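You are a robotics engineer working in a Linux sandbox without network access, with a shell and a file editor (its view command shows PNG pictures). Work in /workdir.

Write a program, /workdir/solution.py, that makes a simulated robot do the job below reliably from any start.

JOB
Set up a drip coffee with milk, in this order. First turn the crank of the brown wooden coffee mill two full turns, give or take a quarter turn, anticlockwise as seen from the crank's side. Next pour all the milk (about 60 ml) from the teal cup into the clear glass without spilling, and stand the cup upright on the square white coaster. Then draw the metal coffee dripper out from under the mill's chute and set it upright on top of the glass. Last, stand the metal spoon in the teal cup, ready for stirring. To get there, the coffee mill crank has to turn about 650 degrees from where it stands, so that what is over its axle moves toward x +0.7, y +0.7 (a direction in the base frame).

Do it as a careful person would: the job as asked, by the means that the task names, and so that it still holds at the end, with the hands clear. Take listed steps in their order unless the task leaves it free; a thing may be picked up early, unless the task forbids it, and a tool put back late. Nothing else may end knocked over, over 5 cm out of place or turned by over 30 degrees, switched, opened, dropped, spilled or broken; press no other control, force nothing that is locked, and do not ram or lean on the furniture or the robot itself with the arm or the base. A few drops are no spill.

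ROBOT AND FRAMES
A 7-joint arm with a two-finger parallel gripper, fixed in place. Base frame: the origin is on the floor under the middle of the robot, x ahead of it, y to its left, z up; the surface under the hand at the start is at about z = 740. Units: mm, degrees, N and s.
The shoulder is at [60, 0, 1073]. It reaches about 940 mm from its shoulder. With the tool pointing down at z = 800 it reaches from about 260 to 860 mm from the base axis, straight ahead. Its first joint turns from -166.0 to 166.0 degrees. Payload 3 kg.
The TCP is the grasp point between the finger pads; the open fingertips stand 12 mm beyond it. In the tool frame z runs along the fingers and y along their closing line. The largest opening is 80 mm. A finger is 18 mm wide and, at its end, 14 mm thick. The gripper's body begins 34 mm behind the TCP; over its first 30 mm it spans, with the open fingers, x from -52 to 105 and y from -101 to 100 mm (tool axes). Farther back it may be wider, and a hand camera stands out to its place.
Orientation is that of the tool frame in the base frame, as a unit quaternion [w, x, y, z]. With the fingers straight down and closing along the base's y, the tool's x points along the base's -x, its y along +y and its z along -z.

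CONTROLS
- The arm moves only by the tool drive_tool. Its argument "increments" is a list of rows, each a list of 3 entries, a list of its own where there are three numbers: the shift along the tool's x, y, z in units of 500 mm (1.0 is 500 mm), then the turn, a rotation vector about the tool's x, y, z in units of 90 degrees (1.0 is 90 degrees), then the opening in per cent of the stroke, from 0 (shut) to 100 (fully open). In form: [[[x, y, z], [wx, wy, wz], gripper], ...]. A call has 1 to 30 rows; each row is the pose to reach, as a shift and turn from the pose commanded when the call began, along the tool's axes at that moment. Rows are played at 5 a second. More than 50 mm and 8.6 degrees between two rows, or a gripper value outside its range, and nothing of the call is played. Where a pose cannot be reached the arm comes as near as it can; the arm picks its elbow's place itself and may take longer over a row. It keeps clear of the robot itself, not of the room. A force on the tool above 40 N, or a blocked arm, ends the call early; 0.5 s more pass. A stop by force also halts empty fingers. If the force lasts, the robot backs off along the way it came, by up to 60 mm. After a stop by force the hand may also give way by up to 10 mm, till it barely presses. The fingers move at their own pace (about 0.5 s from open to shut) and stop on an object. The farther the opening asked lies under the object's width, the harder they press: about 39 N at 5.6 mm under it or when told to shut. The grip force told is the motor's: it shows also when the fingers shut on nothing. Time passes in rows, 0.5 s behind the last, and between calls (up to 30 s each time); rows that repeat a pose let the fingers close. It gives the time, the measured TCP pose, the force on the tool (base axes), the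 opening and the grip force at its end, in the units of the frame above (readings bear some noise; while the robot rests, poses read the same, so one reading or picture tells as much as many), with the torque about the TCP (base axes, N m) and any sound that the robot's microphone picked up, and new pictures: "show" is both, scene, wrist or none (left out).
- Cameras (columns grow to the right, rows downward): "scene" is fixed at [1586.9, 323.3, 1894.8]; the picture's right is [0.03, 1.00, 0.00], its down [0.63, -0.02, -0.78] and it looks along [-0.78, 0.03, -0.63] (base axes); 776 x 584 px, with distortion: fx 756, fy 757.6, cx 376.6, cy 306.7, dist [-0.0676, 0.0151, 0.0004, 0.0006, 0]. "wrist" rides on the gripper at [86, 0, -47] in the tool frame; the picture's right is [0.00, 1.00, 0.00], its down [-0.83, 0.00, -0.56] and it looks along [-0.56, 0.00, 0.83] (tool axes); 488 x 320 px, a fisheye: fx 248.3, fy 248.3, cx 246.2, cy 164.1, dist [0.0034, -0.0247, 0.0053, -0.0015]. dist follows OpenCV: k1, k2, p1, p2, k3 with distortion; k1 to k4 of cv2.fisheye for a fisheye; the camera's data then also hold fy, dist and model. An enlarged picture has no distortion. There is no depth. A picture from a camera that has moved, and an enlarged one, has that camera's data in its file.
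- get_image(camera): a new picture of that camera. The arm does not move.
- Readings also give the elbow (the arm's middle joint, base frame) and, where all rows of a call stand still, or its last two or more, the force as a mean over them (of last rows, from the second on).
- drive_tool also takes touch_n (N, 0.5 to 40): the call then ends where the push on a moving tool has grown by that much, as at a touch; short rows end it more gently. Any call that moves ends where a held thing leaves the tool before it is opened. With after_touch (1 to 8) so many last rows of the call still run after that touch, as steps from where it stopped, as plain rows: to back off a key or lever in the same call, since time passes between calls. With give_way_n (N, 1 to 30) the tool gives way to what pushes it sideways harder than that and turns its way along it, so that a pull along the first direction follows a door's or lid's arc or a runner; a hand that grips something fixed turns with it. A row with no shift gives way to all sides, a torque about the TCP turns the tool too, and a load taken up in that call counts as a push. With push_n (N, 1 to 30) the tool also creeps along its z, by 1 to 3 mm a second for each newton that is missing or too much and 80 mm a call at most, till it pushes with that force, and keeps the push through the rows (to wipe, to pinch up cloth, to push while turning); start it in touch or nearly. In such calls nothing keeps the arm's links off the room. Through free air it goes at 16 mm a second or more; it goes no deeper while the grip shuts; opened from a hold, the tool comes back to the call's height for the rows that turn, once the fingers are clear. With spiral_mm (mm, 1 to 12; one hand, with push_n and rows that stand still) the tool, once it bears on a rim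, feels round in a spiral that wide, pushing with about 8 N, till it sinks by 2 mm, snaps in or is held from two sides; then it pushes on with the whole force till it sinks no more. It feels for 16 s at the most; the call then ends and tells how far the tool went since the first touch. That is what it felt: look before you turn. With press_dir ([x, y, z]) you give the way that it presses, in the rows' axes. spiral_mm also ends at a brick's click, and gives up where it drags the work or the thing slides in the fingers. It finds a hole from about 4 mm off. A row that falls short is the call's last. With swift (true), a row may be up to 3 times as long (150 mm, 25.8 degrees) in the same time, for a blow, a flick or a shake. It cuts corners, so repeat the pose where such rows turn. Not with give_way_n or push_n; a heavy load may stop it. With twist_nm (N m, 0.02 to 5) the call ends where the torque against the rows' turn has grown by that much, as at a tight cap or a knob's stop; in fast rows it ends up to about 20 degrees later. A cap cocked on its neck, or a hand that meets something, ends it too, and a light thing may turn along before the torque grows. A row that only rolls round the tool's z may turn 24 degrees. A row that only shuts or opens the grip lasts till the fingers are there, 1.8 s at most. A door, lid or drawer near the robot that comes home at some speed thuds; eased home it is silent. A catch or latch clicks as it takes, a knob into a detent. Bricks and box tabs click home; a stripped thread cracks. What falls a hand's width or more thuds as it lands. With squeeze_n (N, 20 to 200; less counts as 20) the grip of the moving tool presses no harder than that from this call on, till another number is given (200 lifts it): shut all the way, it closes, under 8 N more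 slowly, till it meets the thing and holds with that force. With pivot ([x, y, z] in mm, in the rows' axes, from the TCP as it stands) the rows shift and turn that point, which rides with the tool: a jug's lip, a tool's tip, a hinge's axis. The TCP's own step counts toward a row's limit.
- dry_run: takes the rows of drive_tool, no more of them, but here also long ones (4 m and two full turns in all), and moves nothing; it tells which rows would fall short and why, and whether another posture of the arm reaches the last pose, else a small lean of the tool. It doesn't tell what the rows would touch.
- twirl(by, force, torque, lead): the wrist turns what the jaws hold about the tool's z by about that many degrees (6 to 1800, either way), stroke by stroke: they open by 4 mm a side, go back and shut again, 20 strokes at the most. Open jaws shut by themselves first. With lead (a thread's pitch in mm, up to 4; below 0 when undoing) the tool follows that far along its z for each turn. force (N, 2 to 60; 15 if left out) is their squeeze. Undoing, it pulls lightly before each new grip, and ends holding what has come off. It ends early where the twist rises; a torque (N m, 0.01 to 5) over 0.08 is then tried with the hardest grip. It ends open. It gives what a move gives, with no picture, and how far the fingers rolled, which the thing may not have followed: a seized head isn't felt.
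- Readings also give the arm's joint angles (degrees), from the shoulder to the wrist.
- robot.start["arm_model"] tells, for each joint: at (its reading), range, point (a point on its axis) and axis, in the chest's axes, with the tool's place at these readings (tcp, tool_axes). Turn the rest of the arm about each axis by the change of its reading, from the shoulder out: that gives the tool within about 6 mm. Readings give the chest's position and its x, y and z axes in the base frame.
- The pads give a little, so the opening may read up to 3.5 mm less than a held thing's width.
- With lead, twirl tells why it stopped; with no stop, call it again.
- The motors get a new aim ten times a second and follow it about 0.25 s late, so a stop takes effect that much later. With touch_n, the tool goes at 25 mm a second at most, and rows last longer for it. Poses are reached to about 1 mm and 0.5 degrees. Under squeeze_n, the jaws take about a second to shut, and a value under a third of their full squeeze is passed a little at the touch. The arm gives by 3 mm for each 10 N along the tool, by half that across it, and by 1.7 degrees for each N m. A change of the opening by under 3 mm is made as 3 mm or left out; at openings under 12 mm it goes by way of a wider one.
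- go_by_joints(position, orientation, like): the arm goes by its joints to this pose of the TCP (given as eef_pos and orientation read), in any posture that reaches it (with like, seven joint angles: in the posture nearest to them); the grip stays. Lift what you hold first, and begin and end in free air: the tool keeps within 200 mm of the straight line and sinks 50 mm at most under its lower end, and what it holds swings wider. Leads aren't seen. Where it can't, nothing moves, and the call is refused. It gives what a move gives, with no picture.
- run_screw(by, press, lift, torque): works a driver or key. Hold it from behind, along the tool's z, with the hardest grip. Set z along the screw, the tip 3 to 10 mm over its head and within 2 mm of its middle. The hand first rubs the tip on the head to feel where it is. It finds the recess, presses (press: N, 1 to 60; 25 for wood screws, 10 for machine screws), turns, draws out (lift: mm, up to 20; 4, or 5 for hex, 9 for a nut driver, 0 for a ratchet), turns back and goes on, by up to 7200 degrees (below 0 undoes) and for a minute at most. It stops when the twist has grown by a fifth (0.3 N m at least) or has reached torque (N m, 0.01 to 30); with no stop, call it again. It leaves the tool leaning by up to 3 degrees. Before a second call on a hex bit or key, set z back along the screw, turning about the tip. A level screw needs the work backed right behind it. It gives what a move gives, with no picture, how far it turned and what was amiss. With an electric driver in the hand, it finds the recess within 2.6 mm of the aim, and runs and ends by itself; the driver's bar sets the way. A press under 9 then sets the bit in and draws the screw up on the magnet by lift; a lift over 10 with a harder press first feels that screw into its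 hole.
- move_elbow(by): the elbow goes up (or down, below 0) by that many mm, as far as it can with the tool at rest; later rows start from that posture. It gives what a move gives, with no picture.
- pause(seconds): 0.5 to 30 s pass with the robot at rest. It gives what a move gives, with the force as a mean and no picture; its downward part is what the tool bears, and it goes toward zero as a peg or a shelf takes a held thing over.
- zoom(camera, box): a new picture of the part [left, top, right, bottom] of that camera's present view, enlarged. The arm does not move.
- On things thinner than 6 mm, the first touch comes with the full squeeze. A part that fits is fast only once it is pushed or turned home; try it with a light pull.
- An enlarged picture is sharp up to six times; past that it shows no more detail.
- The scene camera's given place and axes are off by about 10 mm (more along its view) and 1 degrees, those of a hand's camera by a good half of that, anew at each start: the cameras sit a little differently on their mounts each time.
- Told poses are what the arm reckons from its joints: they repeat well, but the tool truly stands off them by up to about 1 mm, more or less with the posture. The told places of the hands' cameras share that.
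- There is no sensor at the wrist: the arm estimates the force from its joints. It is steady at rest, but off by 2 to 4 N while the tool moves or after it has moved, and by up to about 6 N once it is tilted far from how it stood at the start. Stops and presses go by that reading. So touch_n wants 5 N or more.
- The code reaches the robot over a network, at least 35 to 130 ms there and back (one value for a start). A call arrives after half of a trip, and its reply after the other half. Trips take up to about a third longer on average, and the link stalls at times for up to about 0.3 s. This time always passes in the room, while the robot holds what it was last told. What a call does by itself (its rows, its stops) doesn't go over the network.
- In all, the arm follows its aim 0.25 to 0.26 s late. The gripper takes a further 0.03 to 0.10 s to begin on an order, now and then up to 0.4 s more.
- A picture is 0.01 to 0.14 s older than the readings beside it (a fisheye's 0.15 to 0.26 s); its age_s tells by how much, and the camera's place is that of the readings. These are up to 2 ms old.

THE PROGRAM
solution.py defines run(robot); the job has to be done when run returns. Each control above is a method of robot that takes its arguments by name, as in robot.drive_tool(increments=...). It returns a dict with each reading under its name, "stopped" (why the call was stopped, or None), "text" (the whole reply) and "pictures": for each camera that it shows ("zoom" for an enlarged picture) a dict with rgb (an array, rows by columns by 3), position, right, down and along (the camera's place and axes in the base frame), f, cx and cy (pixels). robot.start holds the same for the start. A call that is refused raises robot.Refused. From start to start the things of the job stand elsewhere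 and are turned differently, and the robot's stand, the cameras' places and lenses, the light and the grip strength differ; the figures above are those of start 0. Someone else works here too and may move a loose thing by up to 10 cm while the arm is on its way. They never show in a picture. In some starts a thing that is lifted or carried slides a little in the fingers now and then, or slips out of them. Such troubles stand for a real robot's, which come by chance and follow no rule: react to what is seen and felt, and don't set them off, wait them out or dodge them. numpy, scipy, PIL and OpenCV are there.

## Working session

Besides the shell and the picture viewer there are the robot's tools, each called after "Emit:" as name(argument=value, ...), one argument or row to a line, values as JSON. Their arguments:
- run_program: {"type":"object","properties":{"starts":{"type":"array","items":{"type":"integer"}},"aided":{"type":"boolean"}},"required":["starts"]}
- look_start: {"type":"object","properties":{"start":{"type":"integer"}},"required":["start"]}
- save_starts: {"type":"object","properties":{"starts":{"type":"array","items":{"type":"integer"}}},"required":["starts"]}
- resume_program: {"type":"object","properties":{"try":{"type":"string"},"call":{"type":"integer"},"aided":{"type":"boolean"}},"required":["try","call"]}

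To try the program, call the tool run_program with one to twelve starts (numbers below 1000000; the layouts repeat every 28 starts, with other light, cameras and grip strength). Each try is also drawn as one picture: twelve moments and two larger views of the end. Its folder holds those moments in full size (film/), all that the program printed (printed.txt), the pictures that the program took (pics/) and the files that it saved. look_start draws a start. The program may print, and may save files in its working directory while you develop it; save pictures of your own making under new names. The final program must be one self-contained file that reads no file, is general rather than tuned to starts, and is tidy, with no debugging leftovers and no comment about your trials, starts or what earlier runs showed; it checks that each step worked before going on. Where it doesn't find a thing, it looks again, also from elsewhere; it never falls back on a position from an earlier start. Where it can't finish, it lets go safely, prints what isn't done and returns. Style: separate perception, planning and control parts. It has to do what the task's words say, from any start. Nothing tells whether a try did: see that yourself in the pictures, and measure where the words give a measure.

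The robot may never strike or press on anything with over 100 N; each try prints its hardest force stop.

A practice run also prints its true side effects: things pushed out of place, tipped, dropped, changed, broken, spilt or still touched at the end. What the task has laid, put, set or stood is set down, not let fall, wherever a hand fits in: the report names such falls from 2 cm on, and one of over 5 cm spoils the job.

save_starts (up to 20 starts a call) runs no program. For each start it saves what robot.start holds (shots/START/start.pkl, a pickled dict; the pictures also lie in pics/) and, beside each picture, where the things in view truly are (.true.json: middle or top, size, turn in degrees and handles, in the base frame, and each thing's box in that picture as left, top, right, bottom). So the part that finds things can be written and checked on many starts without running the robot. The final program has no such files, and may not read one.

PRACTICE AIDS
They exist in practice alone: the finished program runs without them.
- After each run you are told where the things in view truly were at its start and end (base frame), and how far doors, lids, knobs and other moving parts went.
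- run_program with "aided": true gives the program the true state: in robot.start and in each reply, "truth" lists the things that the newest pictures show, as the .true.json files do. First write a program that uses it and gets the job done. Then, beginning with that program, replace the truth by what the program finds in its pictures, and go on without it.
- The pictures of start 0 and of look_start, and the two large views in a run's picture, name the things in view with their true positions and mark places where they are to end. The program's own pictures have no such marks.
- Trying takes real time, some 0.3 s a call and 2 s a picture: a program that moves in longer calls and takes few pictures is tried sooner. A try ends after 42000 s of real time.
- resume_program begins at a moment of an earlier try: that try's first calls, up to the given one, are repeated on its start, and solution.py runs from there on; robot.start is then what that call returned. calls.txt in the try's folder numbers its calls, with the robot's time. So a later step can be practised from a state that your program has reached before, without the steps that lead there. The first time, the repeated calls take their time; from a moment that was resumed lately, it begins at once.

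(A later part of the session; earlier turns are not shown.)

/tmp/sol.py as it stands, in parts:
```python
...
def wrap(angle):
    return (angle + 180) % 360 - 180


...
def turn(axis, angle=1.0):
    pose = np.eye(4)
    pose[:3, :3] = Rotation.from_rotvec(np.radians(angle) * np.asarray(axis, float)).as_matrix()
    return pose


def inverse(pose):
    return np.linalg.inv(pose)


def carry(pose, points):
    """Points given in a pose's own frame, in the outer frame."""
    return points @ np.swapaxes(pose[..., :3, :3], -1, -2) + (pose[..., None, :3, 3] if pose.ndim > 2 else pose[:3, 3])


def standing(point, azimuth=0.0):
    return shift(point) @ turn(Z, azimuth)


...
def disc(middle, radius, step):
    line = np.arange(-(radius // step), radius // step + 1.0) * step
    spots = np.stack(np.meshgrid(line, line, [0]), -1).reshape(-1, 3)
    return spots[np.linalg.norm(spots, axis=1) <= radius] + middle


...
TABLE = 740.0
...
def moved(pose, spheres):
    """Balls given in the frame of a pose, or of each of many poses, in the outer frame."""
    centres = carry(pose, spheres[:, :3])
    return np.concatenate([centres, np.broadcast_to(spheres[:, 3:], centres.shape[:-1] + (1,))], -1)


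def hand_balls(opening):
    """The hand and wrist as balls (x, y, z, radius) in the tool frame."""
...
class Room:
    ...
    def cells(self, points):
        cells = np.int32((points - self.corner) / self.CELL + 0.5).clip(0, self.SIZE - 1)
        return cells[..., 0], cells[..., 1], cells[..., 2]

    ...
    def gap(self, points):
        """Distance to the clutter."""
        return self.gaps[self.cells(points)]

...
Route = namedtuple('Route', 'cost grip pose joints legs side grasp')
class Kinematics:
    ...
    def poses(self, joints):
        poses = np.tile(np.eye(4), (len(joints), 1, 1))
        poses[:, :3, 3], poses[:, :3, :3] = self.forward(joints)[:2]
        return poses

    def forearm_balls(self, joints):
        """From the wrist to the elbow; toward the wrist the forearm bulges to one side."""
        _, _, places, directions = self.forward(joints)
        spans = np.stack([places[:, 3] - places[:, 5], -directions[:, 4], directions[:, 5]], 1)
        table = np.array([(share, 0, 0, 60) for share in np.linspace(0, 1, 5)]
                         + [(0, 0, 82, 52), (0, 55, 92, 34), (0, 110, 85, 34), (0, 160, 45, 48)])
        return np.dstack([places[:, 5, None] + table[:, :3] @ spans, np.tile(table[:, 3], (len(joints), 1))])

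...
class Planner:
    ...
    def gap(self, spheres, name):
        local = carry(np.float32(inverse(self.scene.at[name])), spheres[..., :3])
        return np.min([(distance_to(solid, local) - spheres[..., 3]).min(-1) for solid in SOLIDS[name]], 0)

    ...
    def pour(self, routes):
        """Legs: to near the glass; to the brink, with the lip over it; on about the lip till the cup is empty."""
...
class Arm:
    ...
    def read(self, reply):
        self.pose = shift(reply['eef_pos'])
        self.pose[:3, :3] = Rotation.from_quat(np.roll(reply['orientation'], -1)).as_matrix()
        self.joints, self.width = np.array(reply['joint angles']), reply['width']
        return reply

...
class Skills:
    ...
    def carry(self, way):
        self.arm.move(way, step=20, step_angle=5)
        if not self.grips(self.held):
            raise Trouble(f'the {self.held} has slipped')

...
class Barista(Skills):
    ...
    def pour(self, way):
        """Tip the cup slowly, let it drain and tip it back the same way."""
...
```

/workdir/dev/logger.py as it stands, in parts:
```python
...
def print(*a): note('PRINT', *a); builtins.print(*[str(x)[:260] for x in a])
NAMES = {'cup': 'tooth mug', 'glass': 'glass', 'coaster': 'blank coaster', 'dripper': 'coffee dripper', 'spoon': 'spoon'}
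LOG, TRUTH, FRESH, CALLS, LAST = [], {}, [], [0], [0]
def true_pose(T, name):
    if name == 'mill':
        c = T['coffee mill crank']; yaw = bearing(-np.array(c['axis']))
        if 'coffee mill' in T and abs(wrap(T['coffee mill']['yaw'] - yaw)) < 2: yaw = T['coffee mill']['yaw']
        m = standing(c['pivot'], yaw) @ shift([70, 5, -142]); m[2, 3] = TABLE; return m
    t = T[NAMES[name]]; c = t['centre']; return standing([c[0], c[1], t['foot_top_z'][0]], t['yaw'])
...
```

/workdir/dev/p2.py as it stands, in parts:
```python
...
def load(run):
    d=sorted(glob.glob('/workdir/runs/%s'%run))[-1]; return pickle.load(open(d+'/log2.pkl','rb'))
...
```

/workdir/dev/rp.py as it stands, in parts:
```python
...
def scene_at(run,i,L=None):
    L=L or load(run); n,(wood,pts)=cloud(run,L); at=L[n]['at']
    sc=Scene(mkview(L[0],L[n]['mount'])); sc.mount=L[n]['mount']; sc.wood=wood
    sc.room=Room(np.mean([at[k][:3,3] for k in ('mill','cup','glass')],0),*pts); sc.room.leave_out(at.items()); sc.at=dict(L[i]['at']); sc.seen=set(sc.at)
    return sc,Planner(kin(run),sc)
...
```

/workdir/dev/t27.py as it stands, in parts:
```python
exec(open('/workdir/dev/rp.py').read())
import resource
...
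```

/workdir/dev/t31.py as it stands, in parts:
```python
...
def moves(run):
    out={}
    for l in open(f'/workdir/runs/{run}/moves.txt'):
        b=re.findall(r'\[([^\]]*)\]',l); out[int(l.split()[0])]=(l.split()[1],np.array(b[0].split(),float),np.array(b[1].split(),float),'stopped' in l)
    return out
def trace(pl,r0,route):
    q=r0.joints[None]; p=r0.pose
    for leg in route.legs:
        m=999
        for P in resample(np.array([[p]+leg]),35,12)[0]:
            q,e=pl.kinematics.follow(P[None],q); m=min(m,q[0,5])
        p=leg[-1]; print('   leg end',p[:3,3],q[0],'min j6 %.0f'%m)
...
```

```bash
cd /workdir && cat > dev/t37.py <<'E'
# which bystanders moved between which pictures
exec(open('dev/rp.py').read())
for run in sys.argv[1:]:
    L=load(run); last={}
    for i,e in enumerate(L):
        for n in e['fresh']:
            t=e['truth'][n]
            if n in NAMES.values() and n not in('glass','blank coaster') or 'centre' not in t: continue
            if n in last:
                j,o=last[n]; d=np.subtract(t['centre'],o['centre'])
                if np.linalg.norm(d)>2.5 or abs(wrap(t.get('yaw',0)-o.get('yaw',0)))>2.5: print(run,n,'pics',j,i,'calls',L[j]['call'],e['call'],e['step'],d,wrap(t.get('yaw',0)-o.get('yaw',0)))
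            last[n]=(i,t)
E
python dev/t37.py $(ls runs | grep -E "^02[13]")
```

```text
021_start0 coffee mill crank pics 14 15 calls 47 113 grind [-13.  -9.  22.] 0
021_start0 coffee mill pics 14 15 calls 47 113 grind [-1.  3.  0.] -1.0
021_start0 vitamin tablet pics 13 17 calls 42 119 grind [25. 24.  0.] 0.0
021_start0 vitamin tablet pics 17 18 calls 119 122 empty_cup [24. 24.  0.] 0.0
021_start0 vitamin tablet pics 28 29 calls 163 166 empty_cup [72. 72.  0.] 0.0
021_start0 vitamin tablet pics 29 30 calls 166 175 empty_cup [-72. -72.   0.] 0.0
021_start0 vitamin tablet pics 31 35 calls 178 190 cap_glass [-49. -48.   0.] 0.0
021_start0 vitamin tablet pics 42 43 calls 224 227 cap_glass [25. 24.  0.] 0.0
021_start0 vitamin tablet pics 43 46 calls 227 238 cap_glass [24. 24.  0.] 0.0
021_start0 vitamin tablet pics 49 52 calls 251 266 stand_spoon [-49. -48.   0.] 0.0
021_start0 vitamin tablet pics 56 59 calls 280 294 stand_spoon [97. 96.  0.] 0.0
021_start0 vitamin tablet pics 59 60 calls 294 299 stand_spoon [-97. -96.   0.] 0.0
021_start1 coffee mill crank pics 14 15 calls 47 113 grind [-8. 12. 21.] 0
021_start1 coffee mill hopper pics 14 15 calls 47 113 grind [3. 1. 0.] 0
021_start1 coffee mill pics 14 15 calls 47 113 grind [4. 1. 0.] -1.0
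021_start1 vitamin tablet pics 13 17 calls 42 119 grind [ 24. -24.   0.] 0.0
021_start1 vitamin tablet pics 20 22 calls 128 134 empty_cup [-24.  24.   0.] 0.0
021_start1 vitamin tablet pics 22 23 calls 134 137 empty_cup [ 24. -24.   0.] 0.0
021_start1 vitamin tablet pics 23 24 calls 137 142 empty_cup [ 24. -24.   0.] 0.0
021_start1 vitamin tablet pics 28 29 calls 165 168 empty_cup [ 24. -24.   0.] 0.0
021_start1 vitamin tablet pics 29 30 calls 168 176 empty_cup [-24.  24.   0.] 0.0
021_start1 vitamin tablet pics 30 31 calls 176 179 empty_cup [ 24. -24.   0.] 0.0
021_start1 vitamin tablet pics 31 32 calls 179 187 empty_cup [-24.  24.   0.] 0.0
021_start1 vitamin tablet pics 32 33 calls 187 190 empty_cup [ 24. -24.   0.] 0.0
021_start1 vitamin tablet pics 33 34 calls 190 201 empty_cup [-24.  24.   0.] 0.0
021_start1 vitamin tablet pics 34 35 calls 201 204 empty_cup [ 24. -24.   0.] 0.0
021_start1 vitamin tablet pics 35 36 calls 204 212 empty_cup [-24.  24.   0.] 0.0
021_start1 vitamin tablet pics 36 37 calls 212 215 empty_cup [ 24. -24.   0.] 0.0
021_start10 coffee mill crank pics 14 15 calls 47 113 grind [-16. -13.  24.] 0
021_start10 coffee mill pics 14 15 calls 47 113 grind [-1.  3.  0.] -1.0
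021_start10 vitamin tablet pics 20 22 calls 128 134 empty_cup [-24. -24.   0.] 0.0
021_start10 vitamin tablet pics 22 23 calls 134 137 empty_cup [48. 48.  0.] 0.0
021_start10 vitamin tablet pics 23 24 calls 137 142 empty_cup [24. 24.  0.] 0.0
021_start10 vitamin tablet pics 25 26 calls 146 154 empty_cup [-24. -24.   0.] 0.0
021_start10 vitamin tablet pics 26 35 calls 154 192 cap_glass [-48. -48.   0.] 0.0
021_start10 vitamin tablet pics 36 37 calls 195 198 cap_glass [48. 48.  0.] 0.0
021_start10 vitamin tablet pics 37 42 calls 198 226 cap_glass [-48. -48.   0.] 0.0
021_start10 vitamin tablet pics 44 45 calls 232 235 cap_glass [48. 48.  0.] 0.0
021_start10 vitamin tablet pics 45 46 calls 235 240 cap_glass [24. 24.  0.] 0.0
021_start10 vitamin tablet pics 49 57 calls 254 287 stand_spoon [-72. -72.   0.] 0.0
021_start10 vitamin tablet pics 61 62 calls 309 314 stand_spoon [24. 24.  0.] 0.0
021_start10 vitamin tablet pics 62 63 calls 314 318 stand_spoon [-24. -24.   0.] 0.0
021_start20 coffee mill crank pics 14 15 calls 47 117 grind [-13. -10.  22.] 0
021_start20 vitamin tablet pics 20 24 calls 132 146 empty_cup [72. 73.  0.] 0.0
021_start20 vitamin tablet pics 25 40 calls 150 217 empty_cup [-48. -49.   0.] 0.0
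021_start20 vitamin tablet pics 42 51 calls 228 265 cap_glass [-24. -24.   0.] 0.0
021_start20 vitamin tablet pics 63 64 calls 317 323 cap_glass [24. 24.  0.] 0.0
021_start20 vitamin tablet pics 64 65 calls 323 326 cap_glass [-24. -24.   0.] 0.0
021_start20 vitamin tablet pics 65 71 calls 326 350 stand_spoon [-24. -24.   0.] 0.0
021_start22 coffee mill crank pics 14 15 calls 47 113 grind [-10.  -7.  21.] 0
021_start22 coffee mill hopper pics 14 15 calls 47 113 grind [0. 3. 0.] 0
021_start22 coffee mill pics 14 15 calls 47 113 grind [0. 3. 0.] -2.0
021_start22 vitamin tablet pics 17 18 calls 119 122 empty_cup [25. 24.  0.] 0.0
021_start22 vitamin tablet pics 18 22 calls 122 134 empty_cup [-49. -48.   0.] 0.0
021_start22 vitamin tablet pics 22 24 calls 134 142 empty_cup [49. 48.  0.] 0.0
021_start22 vitamin tablet pics 27 29 calls 156 166 empty_cup [24. 24.  0.] 0.0
021_start22 vitamin tablet pics 29 30 calls 166 175 empty_cup [-73. -72.   0.] 0.0
021_start22 vitamin tablet pics 32 35 calls 181 190 cap_glass [24. 24.  0.] 0.0
021_start22 vitamin tablet pics 35 36 calls 190 193 cap_glass [-24. -24.   0.] 0.0
021_start22 vitamin tablet pics 44 46 calls 230 238 cap_glass [49. 48.  0.] 0.0
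021_start22 vitamin tablet pics 48 49 calls 249 252 cap_glass [24. 24.  0.] 0.0
021_start22 vitamin tablet pics 49 72 calls 252 371 stand_spoon [48. 48.  0.] 0.0
021_start4 coffee mill crank pics 14 15 calls 47 113 grind [-7. 10. 19.] 0
021_start4 coffee mill hopper pics 14 15 calls 47 113 grind [3. 1. 0.] 0
021_start4 vitamin tablet pics 17 18 calls 119 122 empty_cup [ 24. -24.   0.] 0.0
021_start4 vitamin tablet pics 18 19 calls 122 125 empty_cup [ 24. -24.   0.] 0.0
021_start4 vitamin tablet pics 27 36 calls 161 190 empty_cup [-24.  24.   0.] 0.0
021_start4 vitamin tablet pics 36 37 calls 190 193 empty_cup [ 24. -24.   0.] 0.0
021_start4 vitamin tablet pics 37 38 calls 193 196 empty_cup [-48.  48.   0.] 0.0
021_start4 vitamin tablet pics 38 46 calls 196 222 empty_cup [ 24. -24.   0.] 0.0
021_start4 vitamin tablet pics 46 47 calls 222 225 empty_cup [ 24. -24.   0.] 0.0
021_start4 vitamin tablet pics 57 66 calls 257 286 empty_cup [-24.  24.   0.] 0.0
021_start4 vitamin tablet pics 66 67 calls 286 289 empty_cup [ 24. -24.   0.] 0.0
021_start4 vitamin tablet pics 67 68 calls 289 292 empty_cup [-48.  48.   0.] 0.0
021_start5 coffee mill crank pics 14 15 calls 47 113 grind [-11.  -8.  22.] 0
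021_start5 coffee mill hopper pics 14 15 calls 47 113 grind [0. 3. 0.] 0
021_start5 coffee mill pics 14 15 calls 47 113 grind [-1.  3.  0.] -1.0
021_start5 vitamin tablet pics 13 17 calls 42 119 grind [24. 24.  0.] 0.0
021_start5 vitamin tablet pics 17 18 calls 119 122 empty_cup [25. 24.  0.] 0.0
021_start5 vitamin tablet pics 18 22 calls 122 134 empty_cup [-49. -48.   0.] 0.0
021_start5 vitamin tablet pics 22 23 calls 134 137 empty_cup [24. 24.  0.] 0.0
021_start5 vitamin tablet pics 23 24 calls 137 142 empty_cup [25. 24.  0.] 0.0
021_start5 vitamin tablet pics 25 26 calls 146 154 empty_cup [24. 24.  0.] 0.0
021_start5 vitamin tablet pics 27 28 calls 157 165 empty_cup [24. 24.  0.] 0.0
021_start5 vitamin tablet pics 29 30 calls 171 174 empty_cup [24. 24.  0.] 0.0
021_start5 vitamin tablet pics 30 31 calls 174 183 empty_cup [-72. -72.   0.] 0.0
021_start5 vitamin tablet pics 31 36 calls 183 198 cap_glass [-25. -24.   0.] 0.0
021_start5 vitamin tablet pics 36 37 calls 198 201 cap_glass [-24. -24.   0.] 0.0
021_start5 vitamin tablet pics 37 38 calls 201 204 cap_glass [24. 24.  0.] 0.0
021_start5 vitamin tablet pics 44 45 calls 235 238 cap_glass [-24. -24.   0.] 0.0
021_start5 vitamin tablet pics 45 46 calls 238 241 cap_glass [24. 24.  0.] 0.0
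021_start5 vitamin tablet pics 46 47 calls 241 247 cap_glass [25. 24.  0.] 0.0
021_start5 vitamin tablet pics 50 58 calls 261 294 stand_spoon [24. 24.  0.] 0.0
021_start5 vitamin tablet pics 58 63 calls 294 321 stand_spoon [-49. -48.   0.] 0.0
021_start5 vitamin tablet pics 63 64 calls 321 325 stand_spoon [25. 24.  0.] 0.0
021_start5 vitamin tablet pics 64 67 calls 325 340 stand_spoon [48. 48.  0.] 0.0
021_start7 coffee mill crank pics 14 15 calls 47 59 grind [  3.   3. -11.] 0
021_start7 coffee mill crank pics 18 19 calls 70 136 grind [-27. -24.  39.] 0
021_start7 coffee mill hopper pics 18 19 calls 70 136 grind [-1.  3.  0.] 0
021_start7 coffee mill pics 18 19 calls 70 136 grind [0. 3. 0.] -2.0
021_start7 vitamin tablet pics 13 21 calls 42 142 grind [24. 24.  0.] 0.0
021_start7 vitamin tablet pics 27 28 calls 160 165 empty_cup [48. 48.  0.] 0.0
021_start7 vitamin tablet pics 28 29 calls 165 169 empty_cup [-48. -48.   0.] 0.0
021_start7 vitamin tablet pics 29 33 calls 169 190 empty_cup [24. 24.  0.] 0.0
021_start7 vitamin tablet pics 33 34 calls 190 199 empty_cup [-24. -24.   0.] 0.0
021_start7 vitamin tablet pics 34 36 calls 199 205 empty_cup [-24. -24.   0.] 0.0
021_start7 vitamin tablet pics 38 39 calls 211 214 cap_glass [24. 24.  0.] 0.0
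021_start7 vitamin tablet pics 41 43 calls 220 226 cap_glass [-24. -24.   0.] 0.0
021_start7 vitamin tablet pics 43 49 calls 226 257 cap_glass [48. 48.  0.] 0.0
021_start7 vitamin tablet pics 49 51 calls 257 266 cap_glass [-24. -24.   0.] 0.0
021_start7 vitamin tablet pics 51 52 calls 266 275 cap_glass [48. 48.  0.] 0.0
021_start7 vitamin tablet pics 53 56 calls 278 293 stand_spoon [-48. -48.   0.] 0.0
021_start7 vitamin tablet pics 59 60 calls 302 307 stand_spoon [-24. -24.   0.] 0.0
023_start1 vitamin tablet pics 7 11 calls 24 36 grind [ 24. -24.   0.] 0.0
023_start1 coffee mill crank pics 15 16 calls 50 116 grind [-8. 11. 21.] 0
023_start1 coffee mill pics 15 16 calls 50 116 grind [3. 1. 0.] -1.0
023_start1 vitamin tablet pics 26 28 calls 146 152 empty_cup [-24.  24.   0.] 0.0
023_start1 vitamin tablet pics 28 29 calls 152 155 empty_cup [ 24. -24.   0.] 0.0
023_start1 vitamin tablet pics 29 30 calls 155 160 empty_cup [ 24. -24.   0.] 0.0
023_start1 vitamin tablet pics 31 32 calls 164 170 empty_cup [ 24. -24.   0.] 0.0
023_start1 vitamin tablet pics 32 33 calls 170 179 empty_cup [-48.  48.   0.] 0.0
023_start1 vitamin tablet pics 33 35 calls 179 185 empty_cup [-24.  24.   0.] 0.0
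023_start1 vitamin tablet pics 37 38 calls 191 194 empty_cup [ 24. -24.   0.] 0.0
023_start1 vitamin tablet pics 38 39 calls 194 199 empty_cup [ 24. -24.   0.] 0.0
023_start1 vitamin tablet pics 40 41 calls 203 209 empty_cup [ 24. -24.   0.] 0.0
023_start1 vitamin tablet pics 41 42 calls 209 213 empty_cup [-24.  24.   0.] 0.0
023_start1 vitamin tablet pics 47 48 calls 231 234 empty_cup [ 24. -24.   0.] 0.0
023_start1 vitamin tablet pics 49 50 calls 236 245 empty_cup [-48.  48.   0.] 0.0
023_start1 vitamin tablet pics 50 51 calls 245 248 empty_cup [-24.  24.   0.] 0.0
023_start1 vitamin tablet pics 52 55 calls 251 260 cap_glass [ 24. -24.   0.] 0.0
023_start1 vitamin tablet pics 55 56 calls 260 263 cap_glass [-24.  24.   0.] 0.0
023_start1 vitamin tablet pics 56 57 calls 263 266 cap_glass [ 24. -24.   0.] 0.0
023_start1 vitamin tablet pics 58 59 calls 269 272 cap_glass [-24.  24.   0.] 0.0
023_start1 vitamin tablet pics 59 60 calls 272 277 cap_glass [ 48. -48.   0.] 0.0
023_start1 vitamin tablet pics 62 65 calls 287 302 cap_glass [-48.  48.   0.] 0.0
023_start1 vitamin tablet pics 65 66 calls 302 305 cap_glass [ 24. -24.   0.] 0.0
023_start1 vitamin tablet pics 66 67 calls 305 310 cap_glass [-24.  24.   0.] 0.0
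023_start1 vitamin tablet pics 68 69 calls 314 320 cap_glass [ 24. -24.   0.] 0.0
023_start1 vitamin tablet pics 69 70 calls 320 325 cap_glass [ 24. -24.   0.] 0.0
023_start1 vitamin tablet pics 73 76 calls 332 347 stand_spoon [-48.  48.   0.] 0.0
023_start1 vitamin tablet pics 76 78 calls 347 353 stand_spoon [ 24. -24.   0.] 0.0
023_start1 vitamin tablet pics 78 79 calls 353 356 stand_spoon [-24.  24.   0.] 0.0
023_start1 vitamin tablet pics 79 80 calls 356 361 stand_spoon [ 48. -48.   0.] 0.0
023_start1 vitamin tablet pics 81 82 calls 365 371 stand_spoon [ 24. -24.   0.] 0.0
023_start1 vitamin tablet pics 84 85 calls 377 382 stand_spoon [ 24. -25.   0.] 0.0
023_start19 coffee mill crank pics 15 16 calls 50 116 grind [-11.  -8.  21.] 0
023_start19 coffee mill pics 15 16 calls 50 116 grind [-1.  3.  0.] -1.0
023_start19 vitamin tablet pics 22 23 calls 134 137 empty_cup [24. 24.  0.] 0.0
023_start19 vitamin tablet pics 23 26 calls 137 148 empty_cup [24. 24.  0.] 0.0
023_start19 vitamin tablet pics 28 29 calls 158 167 empty_cup [-48. -48.   0.] 0.0
023_start19 vitamin tablet pics 32 33 calls 176 179 empty_cup [24. 24.  0.] 0.0
023_start19 vitamin tablet pics 33 35 calls 179 187 empty_cup [24. 24.  0.] 0.0
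023_start19 vitamin tablet pics 37 40 calls 197 205 empty_cup [49. 48.  0.] 0.0
023_start19 vitamin tablet pics 41 59 calls 207 282 cap_glass [-97. -96.   0.] 0.0
023_start19 vitamin tablet pics 65 66 calls 306 309 cap_glass [72. 72.  0.] 0.0
023_start19 vitamin tablet pics 67 69 calls 311 316 cap_glass [49. 48.  0.] 0.0
023_start24 coffee mill crank pics 15 16 calls 50 116 grind [-12. -10.  22.] 0
023_start24 coffee mill hopper pics 15 16 calls 50 116 grind [-1.  3.  0.] 0
023_start24 coffee mill pics 15 16 calls 50 116 grind [-1.  3.  0.] -1.0
023_start24 vitamin tablet pics 11 16 calls 36 116 grind [24. 25.  0.] 0.0
023_start24 vitamin tablet pics 16 23 calls 116 137 empty_cup [-24. -25.   0.] 0.0
023_start24 vitamin tablet pics 28 31 calls 158 166 empty_cup [96. 97.  0.] 0.0
023_start24 vitamin tablet pics 32 42 calls 168 207 cap_glass [-72. -72.   0.] 0.0
023_start24 vitamin tablet pics 55 56 calls 261 267 cap_glass [24. 24.  0.] 0.0
023_start24 vitamin tablet pics 56 57 calls 267 270 cap_glass [-24. -24.   0.] 0.0
023_start24 vitamin tablet pics 60 66 calls 277 301 stand_spoon [-24. -25.   0.] 0.0
023_start26 coffee mill crank pics 15 16 calls 50 116 grind [-10.  -9.  20.] 0
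023_start26 vitamin tablet pics 11 16 calls 36 116 grind [24. 24.  0.] 0.0
023_start26 vitamin tablet pics 20 21 calls 128 131 empty_cup [24. 24.  0.] 0.0
023_start26 vitamin tablet pics 33 34 calls 177 179 empty_cup [24. 24.  0.] 0.0
023_start26 vitamin tablet pics 34 35 calls 179 182 empty_cup [24. 24.  0.] 0.0
023_start26 vitamin tablet pics 36 37 calls 184 193 empty_cup [-72. -72.   0.] 0.0
023_start26 vitamin tablet pics 38 39 calls 196 199 empty_cup [24. 24.  0.] 0.0
023_start26 vitamin tablet pics 39 42 calls 199 208 cap_glass [-48. -48.   0.] 0.0
023_start26 vitamin tablet pics 42 47 calls 208 225 cap_glass [48. 48.  0.] 0.0
023_start26 vitamin tablet pics 60 63 calls 278 293 stand_spoon [-24. -24.   0.] 0.0
023_start26 vitamin tablet pics 63 66 calls 293 302 stand_spoon [-24. -24.   0.] 0.0
023_start26 vitamin tablet pics 66 67 calls 302 307 stand_spoon [48. 48.  0.] 0.0
023_start26 vitamin tablet pics 78 79 calls 359 364 stand_spoon [48. 48.  0.] 0.0
023_start26 vitamin tablet pics 79 80 calls 364 370 stand_spoon [-72. -72.   0.] 0.0
023_start27 coffee mill crank pics 19 20 calls 62 128 grind [-11.  -9.  22.] 0
023_start27 coffee mill hopper pics 19 20 calls 62 128 grind [0. 3. 0.] 0
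023_start27 coffee mill pics 19 20 calls 62 128 grind [0. 3. 0.] -2.0
023_start27 vitamin tablet pics 11 20 calls 36 128 grind [24. 24.  0.] 0.0
023_start27 vitamin tablet pics 20 28 calls 128 152 empty_cup [24. 25.  0.] 0.0
023_start27 vitamin tablet pics 28 32 calls 152 164 empty_cup [-48. -49.   0.] 0.0
023_start27 vitamin tablet pics 32 42 calls 164 203 empty_cup [72. 73.  0.] 0.0
023_start27 vitamin tablet pics 42 43 calls 203 206 empty_cup [24. 24.  0.] 0.0
023_start27 vitamin tablet pics 44 45 calls 208 217 empty_cup [-48. -48.   0.] 0.0
023_start27 vitamin tablet pics 47 50 calls 223 236 cap_glass [-24. -25.   0.] 0.0
023_start27 vitamin tablet pics 50 51 calls 236 239 cap_glass [-24. -24.   0.] 0.0
023_start27 vitamin tablet pics 51 52 calls 239 242 cap_glass [24. 24.  0.] 0.0
023_start27 vitamin tablet pics 52 58 calls 242 272 cap_glass [-24. -24.   0.] 0.0
023_start27 vitamin tablet pics 58 59 calls 272 275 cap_glass [24. 24.  0.] 0.0
023_start27 vitamin tablet pics 59 60 calls 275 278 cap_glass [-24. -24.   0.] 0.0
023_start27 vitamin tablet pics 60 61 calls 278 281 cap_glass [24. 24.  0.] 0.0
023_start27 vitamin tablet pics 61 62 calls 281 286 cap_glass [24. 25.  0.] 0.0
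023_start27 vitamin tablet pics 78 82 calls 355 369 stand_spoon [48. 48.  0.] 0.0
023_start27 vitamin tablet pics 83 86 calls 373 385 stand_spoon [-24. -24.   0.] 0.0
023_start27 vitamin tablet pics 86 87 calls 385 390 stand_spoon [24. 24.  0.] 0.0
023_start27 vitamin tablet pics 87 88 calls 390 396 stand_spoon [-48. -48.   0.] 0.0
023_start4 coffee mill crank pics 15 16 calls 50 116 grind [-6. 10. 20.] 0
023_start4 coffee mill hopper pics 15 16 calls 50 116 grind [4. 1. 0.] 0
023_start4 coffee mill pics 15 16 calls 50 116 grind [3. 1. 0.] -2.0
023_start4 vitamin tablet pics 16 20 calls 116 128 empty_cup [ 24. -24.   0.] 0.0
023_start4 vitamin tablet pics 20 21 calls 128 131 empty_cup [ 24. -24.   0.] 0.0
023_start4 vitamin tablet pics 28 29 calls 158 161 empty_cup [ 24. -24.   0.] 0.0
023_start4 vitamin tablet pics 30 31 calls 163 166 empty_cup [ 24. -24.   0.] 0.0
023_start4 vitamin tablet pics 32 33 calls 168 177 empty_cup [-48.  48.   0.] 0.0
023_start4 lime press pics 32 33 calls 168 177 empty_cup [  4. -19.   0.] 4.0
023_start4 vitamin tablet pics 34 35 calls 179 182 empty_cup [ 24. -24.   0.] 0.0
023_start4 vitamin tablet pics 36 37 calls 184 193 empty_cup [-48.  48.   0.] 0.0
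023_start4 vitamin tablet pics 37 38 calls 193 196 empty_cup [ 24. -24.   0.] 0.0
023_start4 vitamin tablet pics 38 39 calls 196 199 empty_cup [-24.  24.   0.] 0.0
023_start4 lime press lever pics 25 40 calls 143 202 empty_cup [  4. -19.   0.] 0
023_start4 lime press ram pics 25 40 calls 143 202 empty_cup [  3. -19.   0.] 0
023_start4 vitamin tablet pics 40 42 calls 202 208 cap_glass [-24.  24.   0.] 0.0
023_start4 vitamin tablet pics 42 45 calls 208 217 cap_glass [ 48. -48.   0.] 0.0
023_start4 vitamin tablet pics 45 46 calls 217 220 cap_glass [-48.  48.   0.] 0.0
023_start4 vitamin tablet pics 46 47 calls 220 225 cap_glass [ 24. -24.   0.] 0.0
023_start4 vitamin tablet pics 47 48 calls 225 229 cap_glass [ 24. -24.   0.] 0.0
023_start4 vitamin tablet pics 49 55 calls 235 262 cap_glass [-48.  48.   0.] 0.0
023_start4 vitamin tablet pics 65 66 calls 307 310 cap_glass [ 96. -96.   0.] 0.0
023_start4 vitamin tablet pics 67 70 calls 312 327 stand_spoon [-72.  72.   0.] 0.0
023_start4 vitamin tablet pics 71 72 calls 330 333 stand_spoon [ 24. -24.   0.] 0.0
023_start4 vitamin tablet pics 72 73 calls 333 336 stand_spoon [-48.  48.   0.] 0.0
023_start4 vitamin tablet pics 73 74 calls 336 341 stand_spoon [ 48. -48.   0.] 0.0
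023_start4 vitamin tablet pics 75 76 calls 345 351 stand_spoon [ 24. -24.   0.] 0.0
023_start4 vitamin tablet pics 76 77 calls 351 354 stand_spoon [-24.  24.   0.] 0.0
023_start4 vitamin tablet pics 79 80 calls 361 367 stand_spoon [-24.  24.   0.] 0.0
023_start48 vitamin tablet pics 10 11 calls 33 36 grind [-24. -24.   0.] 0.0
023_start48 coffee mill crank pics 15 16 calls 50 116 grind [-10.  -7.  20.] 0
023_start48 coffee mill hopper pics 15 16 calls 50 116 grind [-1.  3.  0.] 0
023_start48 vitamin tablet pics 11 16 calls 36 116 grind [24. 24.  0.] 0.0
023_start48 vitamin tablet pics 24 26 calls 140 148 empty_cup [49. 48.  0.] 0.0
023_start48 vitamin tablet pics 27 28 calls 152 158 empty_cup [24. 24.  0.] 0.0
023_start48 vitamin tablet pics 28 29 calls 158 161 empty_cup [-73. -72.   0.] 0.0
023_start48 vitamin tablet pics 32 33 calls 168 176 empty_cup [25. 24.  0.] 0.0
023_start48 vitamin tablet pics 36 42 calls 183 207 cap_glass [-25. -24.   0.] 0.0
023_start48 vitamin tablet pics 43 47 calls 210 224 cap_glass [25. 24.  0.] 0.0
023_start48 vitamin tablet pics 49 50 calls 234 243 cap_glass [-25. -24.   0.] 0.0
023_start48 vitamin tablet pics 50 51 calls 243 246 cap_glass [25. 24.  0.] 0.0
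023_start48 vitamin tablet pics 51 52 calls 246 249 cap_glass [-25. -24.   0.] 0.0
023_start48 vitamin tablet pics 52 54 calls 249 257 cap_glass [25. 24.  0.] 0.0
023_start48 vitamin tablet pics 58 59 calls 272 275 cap_glass [-25. -24.   0.] 0.0
023_start48 vitamin tablet pics 60 66 calls 277 301 stand_spoon [-24. -24.   0.] 0.0
023_start48 vitamin tablet pics 66 67 calls 301 306 stand_spoon [73. 72.  0.] 0.0
023_start48 vitamin tablet pics 69 70 calls 316 320 stand_spoon [-49. -48.   0.] 0.0
023_start50 coffee mill crank pics 15 16 calls 50 116 grind [-12.  -8.  21.] 0
023_start50 coffee mill hopper pics 15 16 calls 50 116 grind [-1.  3.  0.] 0
023_start50 vitamin tablet pics 21 24 calls 131 140 empty_cup [-49. -48.   0.] 0.0
023_start50 vitamin tablet pics 24 26 calls 140 148 empty_cup [73. 72.  0.] 0.0
023_start50 vitamin tablet pics 27 28 calls 152 158 empty_cup [-24. -24.   0.] 0.0
023_start50 vitamin tablet pics 30 31 calls 163 166 empty_cup [24. 24.  0.] 0.0
023_start50 vitamin tablet pics 34 35 calls 178 181 empty_cup [24. 24.  0.] 0.0
023_start50 vitamin tablet pics 36 37 calls 183 192 empty_cup [-48. -48.   0.] 0.0
023_start50 vitamin tablet pics 37 42 calls 192 207 cap_glass [-49. -48.   0.] 0.0
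023_start50 vitamin tablet pics 43 47 calls 210 224 cap_glass [49. 48.  0.] 0.0
023_start50 vitamin tablet pics 49 51 calls 234 246 cap_glass [-49. -48.   0.] 0.0
023_start50 vitamin tablet pics 52 54 calls 249 257 cap_glass [49. 48.  0.] 0.0
023_start50 vitamin tablet pics 56 58 calls 267 279 cap_glass [-25. -24.   0.] 0.0
023_start50 vitamin tablet pics 60 61 calls 285 290 cap_glass [25. 24.  0.] 0.0
023_start50 vitamin tablet pics 63 64 calls 300 309 cap_glass [-49. -48.   0.] 0.0
023_start50 vitamin tablet pics 64 65 calls 309 312 cap_glass [24. 24.  0.] 0.0
023_start50 vitamin tablet pics 66 67 calls 315 318 cap_glass [-24. -24.   0.] 0.0
023_start50 vitamin tablet pics 67 68 calls 318 323 cap_glass [49. 48.  0.] 0.0
023_start50 vitamin tablet pics 70 72 calls 333 345 cap_glass [-25. -24.   0.] 0.0
023_start50 vitamin tablet pics 72 73 calls 345 348 cap_glass [-24. -24.   0.] 0.0
023_start50 vitamin tablet pics 74 75 calls 351 356 cap_glass [49. 48.  0.] 0.0
023_start50 vitamin tablet pics 81 84 calls 376 391 stand_spoon [-49. -48.   0.] 0.0
023_start50 vitamin tablet pics 87 88 calls 400 405 stand_spoon [49. 48.  0.] 0.0
023_start50 vitamin tablet pics 88 89 calls 405 409 stand_spoon [24. 24.  0.] 0.0
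023_start50 vitamin tablet pics 90 91 calls 414 422 stand_spoon [-24. -24.   0.] 0.0
023_start50 vitamin tablet pics 101 102 calls 465 469 stand_spoon [24. 24.  0.] 0.0
023_start50 vitamin tablet pics 103 106 calls 474 490 stand_spoon [-73. -72.   0.] 0.0
023_start50 vitamin tablet pics 108 109 calls 498 502 stand_spoon [49. 48.  0.] 0.0
023_start50 vitamin tablet pics 111 114 calls 515 524 stand_spoon [-49. -48.   0.] 0.0
023_start50 vitamin tablet pics 116 120 calls 533 549 stand_spoon [49. 48.  0.] 0.0
023_start50 vitamin tablet pics 120 121 calls 549 554 stand_spoon [-49. -48.   0.] 0.0
023_start50 vitamin tablet pics 121 122 calls 554 558 stand_spoon [24. 24.  0.] 0.0
023_start50 vitamin tablet pics 122 125 calls 558 571 stand_spoon [-24. -24.   0.] 0.0
023_start50 vitamin tablet pics 125 126 calls 571 574 stand_spoon [49. 48.  0.] 0.0
023_start50 vitamin tablet pics 126 127 calls 574 579 stand_spoon [-49. -48.   0.] 0.0
023_start50 vitamin tablet pics 127 128 calls 579 583 stand_spoon [24. 24.  0.] 0.0
023_start50 vitamin tablet pics 128 129 calls 583 590 stand_spoon [25. 24.  0.] 0.0
023_start50 vitamin tablet pics 129 131 calls 590 596 stand_spoon [-49. -48.   0.] 0.0
023_start50 vitamin tablet pics 131 132 calls 596 599 stand_spoon [49. 48.  0.] 0.0
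023_start50 vitamin tablet pics 132 133 calls 599 604 stand_spoon [-49. -48.   0.] 0.0
023_start50 vitamin tablet pics 133 134 calls 604 608 stand_spoon [24. 24.  0.] 0.0
023_start50 vitamin tablet pics 134 137 calls 608 621 stand_spoon [-24. -24.   0.] 0.0
023_start50 vitamin tablet pics 137 138 calls 621 624 stand_spoon [49. 48.  0.] 0.0
023_start50 vitamin tablet pics 138 139 calls 624 629 stand_spoon [-49. -48.   0.] 0.0
```

```bash
cd /workdir && sed -i "s/or 'centre' not in t/or 'tablet' in n or 'mill' in n or 'centre' not in t/" dev/t37.py && awk '($1>=160 && $1<=181)' runs/023_start4/moves.txt | cut -c1-140; cat dev/t31.py | head -30; python - <<'E'
exec(open('dev/rp.py').read())
L=load('023_start4')
for n in ('lime press','lime press lever','lime press ram','glass','blank coaster'):
    print(n,{k:v for k,v in L[32]['truth'][n].items() if k not in('box','name')})
E
python dev/p2.py 023_start4 4 30 32 33 34; python - <<'E'
import cv2,numpy as np
a=cv2.imread('/workdir/pics/a.png'); import glob
f=sorted(glob.glob('/workdir/runs/023_start4/film/*.png')); print(f)
E
```

```text
160 pause 1116 290.9 [ 369. -431.  949.] [-60.   5.  12. 136. -63.  40. -64.] [2. 1. 0.] 65.7 
162 pause 1121 292.0 [ 369. -431.  949.] [-60.   5.  12. 136. -63.  40. -64.] [1. 1. 0.] 65.7 
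164 drive_tool 1132 294.5 [ 352. -498.  884.] [ -91.   21.   30.  128.   -7.   24. -120.] [ 0. -0.  0.] 65.7 
165 pause 1136 295.5 [ 353. -498.  884.] [ -91.   21.   30.  128.   -7.   24. -120.] [ 0. -1.  0.] 65.7 
167 pause 1141 296.7 [ 353. -498.  884.] [ -91.   21.   30.  128.   -7.   24. -120.] [ 0. -1.  0.] 65.7 
169 drive_tool 1241 300.9 [ 343. -507.  882.] [-113.   35.   46.  117.   19.   46. -145.] [-2.  7.  3.] 65.7 
170 drive_tool 1463 304.6 [ 329. -523.  888.] [-118.   53.   47.  100.   27.   73. -146.] [-2.  2.  0.] 65.7 
171 pause 1581 308.2 [ 329. -523.  888.] [-118.   53.   47.  100.   27.   73. -146.] [-2.  1.  0.] 65.7 
172 drive_tool 1693 311.5 [ 352. -498.  885.] [ -91.   21.   29.  128.   -7.   24. -120.] [1. 0. 1.] 65.7 
173 move_elbow 1722 312.4 [ 352. -498.  885.] [ -91.   21.   29.  128.   -7.   25. -120.] [1. 0. 1.] 65.7 
174 drive_tool 1880 317.1 [ 277. -497.  940.] [-80.  17.  15. 114.  -9.  65. -48.] [ 0. -0. -0.] 65.7 
175 drive_tool 2007 321.4 [ 193. -496.  949.] [-84.  24.   5. 103.  10.  90.  16.] [ 0. -2.  0.] 65.7 
176 pause 2041 322.5 [ 193. -496.  949.] [-84.  24.   5. 103.  10.  90.  16.] [ 0. -2.  0.] 65.7 
178 pause 2080 323.6 [ 193. -496.  949.] [-84.  24.   5. 103.  10.  90.  16.] [ 0. -1.  0.] 65.7 
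180 drive_tool 2182 326.7 [ 200. -445.  859.] [-81.  25.   4. 116.  12.  75.  15.] [-0. -1.  0.] 65.7 
181 pause 2216 327.8 [ 200. -445.  859.] [-81.  25.   4. 116.  12.  75.  15.] [-0. -1.  0.] 65.7 
exec(open('/workdir/dev/rp.py').read())
import re
np.set_printoptions(suppress=True, linewidth=220, legacy='1.25',precision=0)
def moves(run):
    out={}
    for l in open(f'/workdir/runs/{run}/moves.txt'):
        b=re.findall(r'\[([^\]]*)\]',l); out[int(l.split()[0])]=(l.split()[1],np.array(b[0].split(),float),np.array(b[1].split(),float),'stopped' in l)
    return out
def trace(pl,r0,route):
    q=r0.joints[None]; p=r0.pose
    for leg in route.legs:
        m=999
        for P in resample(np.array([[p]+leg]),35,12)[0]:
            q,e=pl.kinematics.follow(P[None],q); m=min(m,q[0,5])
        p=leg[-1]; print('   leg end',p[:3,3],q[0],'min j6 %.0f'%m)
if __name__=='__main__' and sys.argv[0].endswith('t31.py'):
  for run,call,what in (('021_start20',154,'pour'),('021_start5',161,'coaster')):
    L=load(run); M=moves(run); i=min(k for k,e in enumerate(L) if e['call']>call); sc,pl=scene_at(run,i,L); K=pl.kinematics
    if what=='pour': print(K.limits.T)
    q=M[call][2]; P=K.poses(q[None])[0]
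    r0=Route(0,L[i]['grip'],P,q,[],None,None)
    R=pl.pour([r0]) if what=='pour' else pl.set_on([r0],'cup','coaster')
    print(run,[round(r.cost,1) for r in R[:8]]); trace(pl,r0,R[0])
    for c in range(call,call+9):
        if c in M and M[c][0]=='drive_tool':
            q=M[c][2]; pls=K.forward(q[None])[2][0]; line=np.linspace(pls[3],pls[5],20)
            print(c,M[c][1],q,'elbow',pls[3],'wrist',pls[5],'forearm-axis gap to mill %.0f'%pl.gap(np.c_[line,np.zeros(20)],'mill'), 'room %.0f'%sc.room.gap(line).min())
lime press {'centre': [431.0, -672.0, 883.0], 'size': [120.0, 220.0, 287.0], 'yaw': 45.0, 'tilt': 0, 'foot_top_z': [740.0, 1027.0]}
lime press lever {'centre': [451.0, -691.0, 1127.0], 'handles': [[471.0, -711.0, 1186.0]], 'moves': 'turns', 'axis': [0.71, 0.71, 0.0], 'pivot': [414.0, -654.0, 1014.0], 'now': -0.0, 'shut_open': [0.0, 63.0]}
lime press ram {'centre': [439.0, -679.0, 974.0], 'moves': 'slides', 'axis': [0.0, 0.0, -1.0], 'now': -0.0, 'shut_open': [0.0, 49.0]}
glass {'centre': [323.0, -535.0, 788.0], 'size': [72.0, 68.0, 95.0], 'yaw': -138.0, 'tilt': 0, 'foot_top_z': [740.0, 835.0]}
blank coaster {'centre': [209.0, -383.0, 742.0], 'size': [90.0, 90.0, 4.0], 'yaw': -11.0, 'tilt': 0, 'foot_top_z': [740.0, 744.0]}
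84
['/workdir/runs/023_start4/film/00_0s.png', '/workdir/runs/023_start4/film/01_42s.png', '/workdir/runs/023_start4/film/02_91s.png', '/workdir/runs/023_start4/film/03_123s.png', '/workdir/runs/023_start4/film/04_153s.png', '/workdir/runs/023_start4/film/05_192s.png', '/workdir/runs/023_start4/film/06_229s.png', '/workdir/runs/023_start4/film/07_284s.png', '/workdir/runs/023_start4/film/08_353s.png', '/workdir/runs/023_start4/film/09_448s.png', '/workdir/runs/023_start4/film/10_524s.png', '/workdir/runs/023_start4/film/11_631s.png']
```

```bash
cd /workdir && cat > dev/t38.py <<'E'
exec(open('/workdir/dev/t31.py').read().split("if __name__=='__main__' and sys.argv[0].endswith('t31.py')")[0])
run='023_start4'; L=load(run); M=moves(run); sc,pl=scene_at(run,30,L); K=pl.kinematics
q=M[158][2] if 158 in M else M[157][2]
for c in (155,156,157,158,159): print(c,M.get(c))
r0=Route(0,L[28]['grip'],K.poses(q[None])[0],q,[],None,None)
R=pl.pour([r0]); print([round(r.cost,1) for r in R[:8]]); trace(pl,r0,R[0])
for c in (164,169,170):
    q=M[c][2]; P=K.poses(q[None]); H=moved(P[0],hand_balls(68)); F=K.forearm_balls(q[None])[0]
    for nm,S in(('hand',H),('fore',F)):
        g=sc.room.gap(np.float32(S[:,:3]))-S[:,3]; i=g.argmin(); print(c,nm,'gap',g[i],'ball',i,S[i])
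    print(F.round())
# height map near press
r=sc.room; h=(r.gaps==0).sum(2)*6
print('     ',' '.join('%3d'%y for y in range(-780,-560,12)))
for x in range(330,520,12): print(x,' ',' '.join('%3d'%h[r.cells(np.float32([x,y,740]))[:2]] for y in range(-780,-560,12)))
E
python dev/t38.py; python dev/p2.py 023_start4 3 0 1 3 5 30 32
```

```text
155 ('drive_tool', array([  97., -540.,  824.]), array([-79.,  23.,  -2., 130., -77.,  34., -46.]), False)
156 ('drive_tool', array([  96., -540.,  849.]), array([-79.,  20.,  -2., 131., -74.,  35., -50.]), False)
157 ('pause', array([  96., -540.,  849.]), array([-79.,  20.,  -2., 131., -74.,  35., -50.]), False)
158 None
159 ('drive_tool', array([ 369., -431.,  949.]), array([-60.,   5.,  12., 136., -63.,  40., -64.]), False)
[5.1, 6.9, 8.2, 9.5, 9.9, 10.1, 11.2, 13.2]
   leg end [ 369. -431.  950.] [-64.   5.  16. 136. -63.  41. -64.] min j6 36
   leg end [ 354. -499.  884.] [ -87.   20.   26.  128.   -4.   25. -122.] min j6 22
   leg end [ 331. -525.  887.] [-115.   51.   43.   99.   30.   74. -147.] min j6 30
164 hand gap 63.54322052001953 ball 52 [ 315. -587.  930.    3.]
164 fore gap 219.79403686523438 ball 5 [ 339. -363. 1082.   52.]
[[ 271. -408. 1072.   60.]
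 [ 228. -351. 1140.   60.]
 [ 185. -294. 1207.   60.]
 [ 141. -238. 1275.   60.]
 [  98. -181. 1342.   60.]
 [ 339. -363. 1082.   52.]
 [ 326. -335. 1128.   34.]
 [ 299. -315. 1172.   34.]
 [ 246. -316. 1209.   48.]]
169 hand gap 30.418746948242188 ball 35 [ 385. -582.  938.    8.]
169 fore gap 194.87648010253906 ball 5 [ 283. -487. 1112.   52.]
[[ 215. -486. 1065.   60.]
 [ 168. -423. 1123.   60.]
 [ 120. -359. 1182.   60.]
 [  73. -296. 1240.   60.]
 [  26. -233. 1299.   60.]
 [ 283. -487. 1112.   52.]
 [ 264. -461. 1157.   34.]
 [ 231. -434. 1193.   34.]
 [ 173. -410. 1207.   48.]]
170 hand gap 18.832815170288086 ball 35 [ 361. -615.  923.    8.]
170 fore gap 120.19989013671875 ball 0 [ 151. -568. 1013.   60.]
[[ 151. -568. 1013.   60.]
 [ 108. -497. 1064.   60.]
 [  65. -425. 1116.   60.]
 [  22. -353. 1167.   60.]
 [ -21. -281. 1218.   60.]
 [ 200. -594. 1074.   52.]
 [ 177. -565. 1117.   34.]
 [ 145. -532. 1147.   34.]
 [  96. -491. 1149.   48.]]
      -780 -768 -756 -744 -732 -720 -708 -696 -684 -672 -660 -648 -636 -624 -612 -600 -588 -576 -564
330     0   0   0   0   0   0   0   0   0   0  18  24  24  24  30   0   0   0   0
342     0   0   0   0   0   0   0   0   0  18  24  24  30  24  30   0   0   0   0
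354     0   0   0   0   0   0   0   0  24  24   0  18   0 138 150 126  24   0   0
366     0   0   0   0   0   0   0  24  24   0   0   0   0 126 138 138  24  24   0
378     0   0   0   0   0   0   0   0   0   0 216 210 192 150 150 162  42  30  24
390     0   0   0   0   0  18  18   0 252   0   0 144 144 144  30  30  30  24  24
402     0   0   0   0  18  24   0 228 246 192 228 210 222 204  30  30  24  24  24
414     0   0   0  18  18 312 246 270 162 246 228 240 138   0  30  24  24  24  24
426     0   0  18  18 288 306 228 288 210 276 156 156   0   0   0  24  24  24   0
438     0  24 366 348 252 306 246 228 222 204 156 162 162   0  24  24  24   0   0
450   402 384 252 306 348 258 330 240 216 204 204 162   0   0  24  24   0   0   0
462   402 312 366 300 282 258 258 234 222 222 204   0   0  24  18   0   0   0   0
474   384 384 318 390 276 246 258 258 240   0   0   0  24  24   0   0   0   0   0
486   402 336 318 318 300 282 252 258   0   0   0  24  24   0   0   0   0   0   0
498   330 330 336 318 300 300 282   0   0   0  24  24   0   0   0   0   0   0   0
510   378 360 336 312 318   0   0   0   0  24  24   0   0   0   0   0   0   0   0
84
```

View /workdir/runs/023_start4/film/07_284s.png

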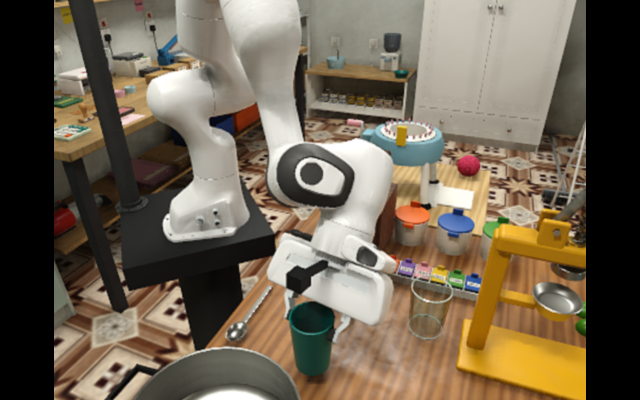

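```bash
cd /workdir && cat > dev/t39.py <<'E'
exec(open('dev/rp.py').read())
for run in sys.argv[1:]:
    L=load(run); T={}
    for e in L[:20]: T.update(e['truth'])
    d=np.load(f'runs/{run}/room.npz'); h=d['height']*6; c=d['corner']
    p=T['lime press']; m=true_pose(T,'mill'); G=standing([*p['centre'][:2],TABLE],p['yaw'])
    if np.linalg.norm(carry(G,100*Y)[:2])>np.linalg.norm(carry(G,-100*Y)[:2]): G=G@turn(Z,180)
    row=[]
    for y in range(110,-111,-20):
        P=carry(G,disc(y*Y,14,4)); i=np.int32((P-c)/6+.5); row.append(h[i[:,0],i[:,1]].max())
    print(run,'col uv',carry(inverse(m)@G,95*Y)[:2].round(),'glass',carry(inverse(m),np.array(T['glass']['centre']))[:2].round(),np.array(row))
if len(sys.argv)>3:
  for n,t in T.items():
    if 'foot_top_z' in t and t['foot_top_z'][1]>790: print(n,carry(inverse(m),np.array(t['centre'],float))[:2].round(),t['size'])
E
python dev/t39.py $(ls runs | grep -E "^02[13]")
```

```text
021_start0 col uv [228. 283.] glass [270. -18.] [252 252 294 312 348 390 408 426 450 468 504 504]
021_start1 col uv [228. 282.] glass [138. -34.] [252 264 312 330 348 390 408 426 450 486 504 504]
021_start10 col uv [227. 284.] glass [143.   4.] [252 258 312 330 354 384 408 432 456 480 492 510]
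021_start20 col uv [227. 284.] glass [310. 166.] [264 300 324 342 384 402 420 438 462 480 480 498]
021_start22 col uv [223. 286.] glass [241. -10.] [174 210 252 270 306 330 348 366 384   0   0   0]
021_start4 col uv [228. 282.] glass [209. 204.] [138 162 204 222 240 258 300 318 336 360 324 342]
021_start5 col uv [228. 281.] glass [198. -34.] [258 264 312 330 372 384 402 426 438 456 492 510]
021_start7 col uv [223. 287.] glass [147. -34.] [258 300 318 336 378 396 414 456 474 510 510 492]
023_start1 col uv [228. 283.] glass [138. -33.] [252 258 312 330 348 390 408 426 450 486 504 504]
023_start19 col uv [228. 283.] glass [245. 167.] [276 306 336 354 372 396 414 450 474 486 504 510]
023_start24 col uv [228. 283.] glass [314. 195.] [258 288 312 336 360 384 402 444 462 480 498 510]
023_start26 col uv [226. 283.] glass [221. -40.] [258 294 318 336 372 396 414 432 468 486 510 510]
023_start27 col uv [230. 280.] glass [217. -32.] [216 216 258 294 312 336 336 372 348 372   0   0]
023_start4 col uv [224. 287.] glass [206. 208.] [138 162 198 222 240 282 300 318 336 360 318 336]
023_start48 col uv [228. 282.] glass [311. 165.] [258 288 324 342 384 402 420 438 438 474 474   0]
023_start50 col uv [229. 283.] glass [242. -13.] [132 198 240 258 288 312 336 348 378 396 402   0]
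tooth mug [351.  35.] [70.0, 67.0, 100.0]
glass [242. -13.] [72.0, 68.0, 95.0]
coffee dripper [  1. -15.] [100.0, 100.0, 60.0]
coffee mill [1. 3.] [140.0, 135.0, 165.0]
noodle pot [603.  34.] [266.0, 190.0, 80.0]
camping stove [649.  35.] [330.0, 260.0, 100.0]
lime press [227. 378.] [120.0, 220.0, 287.0]
```

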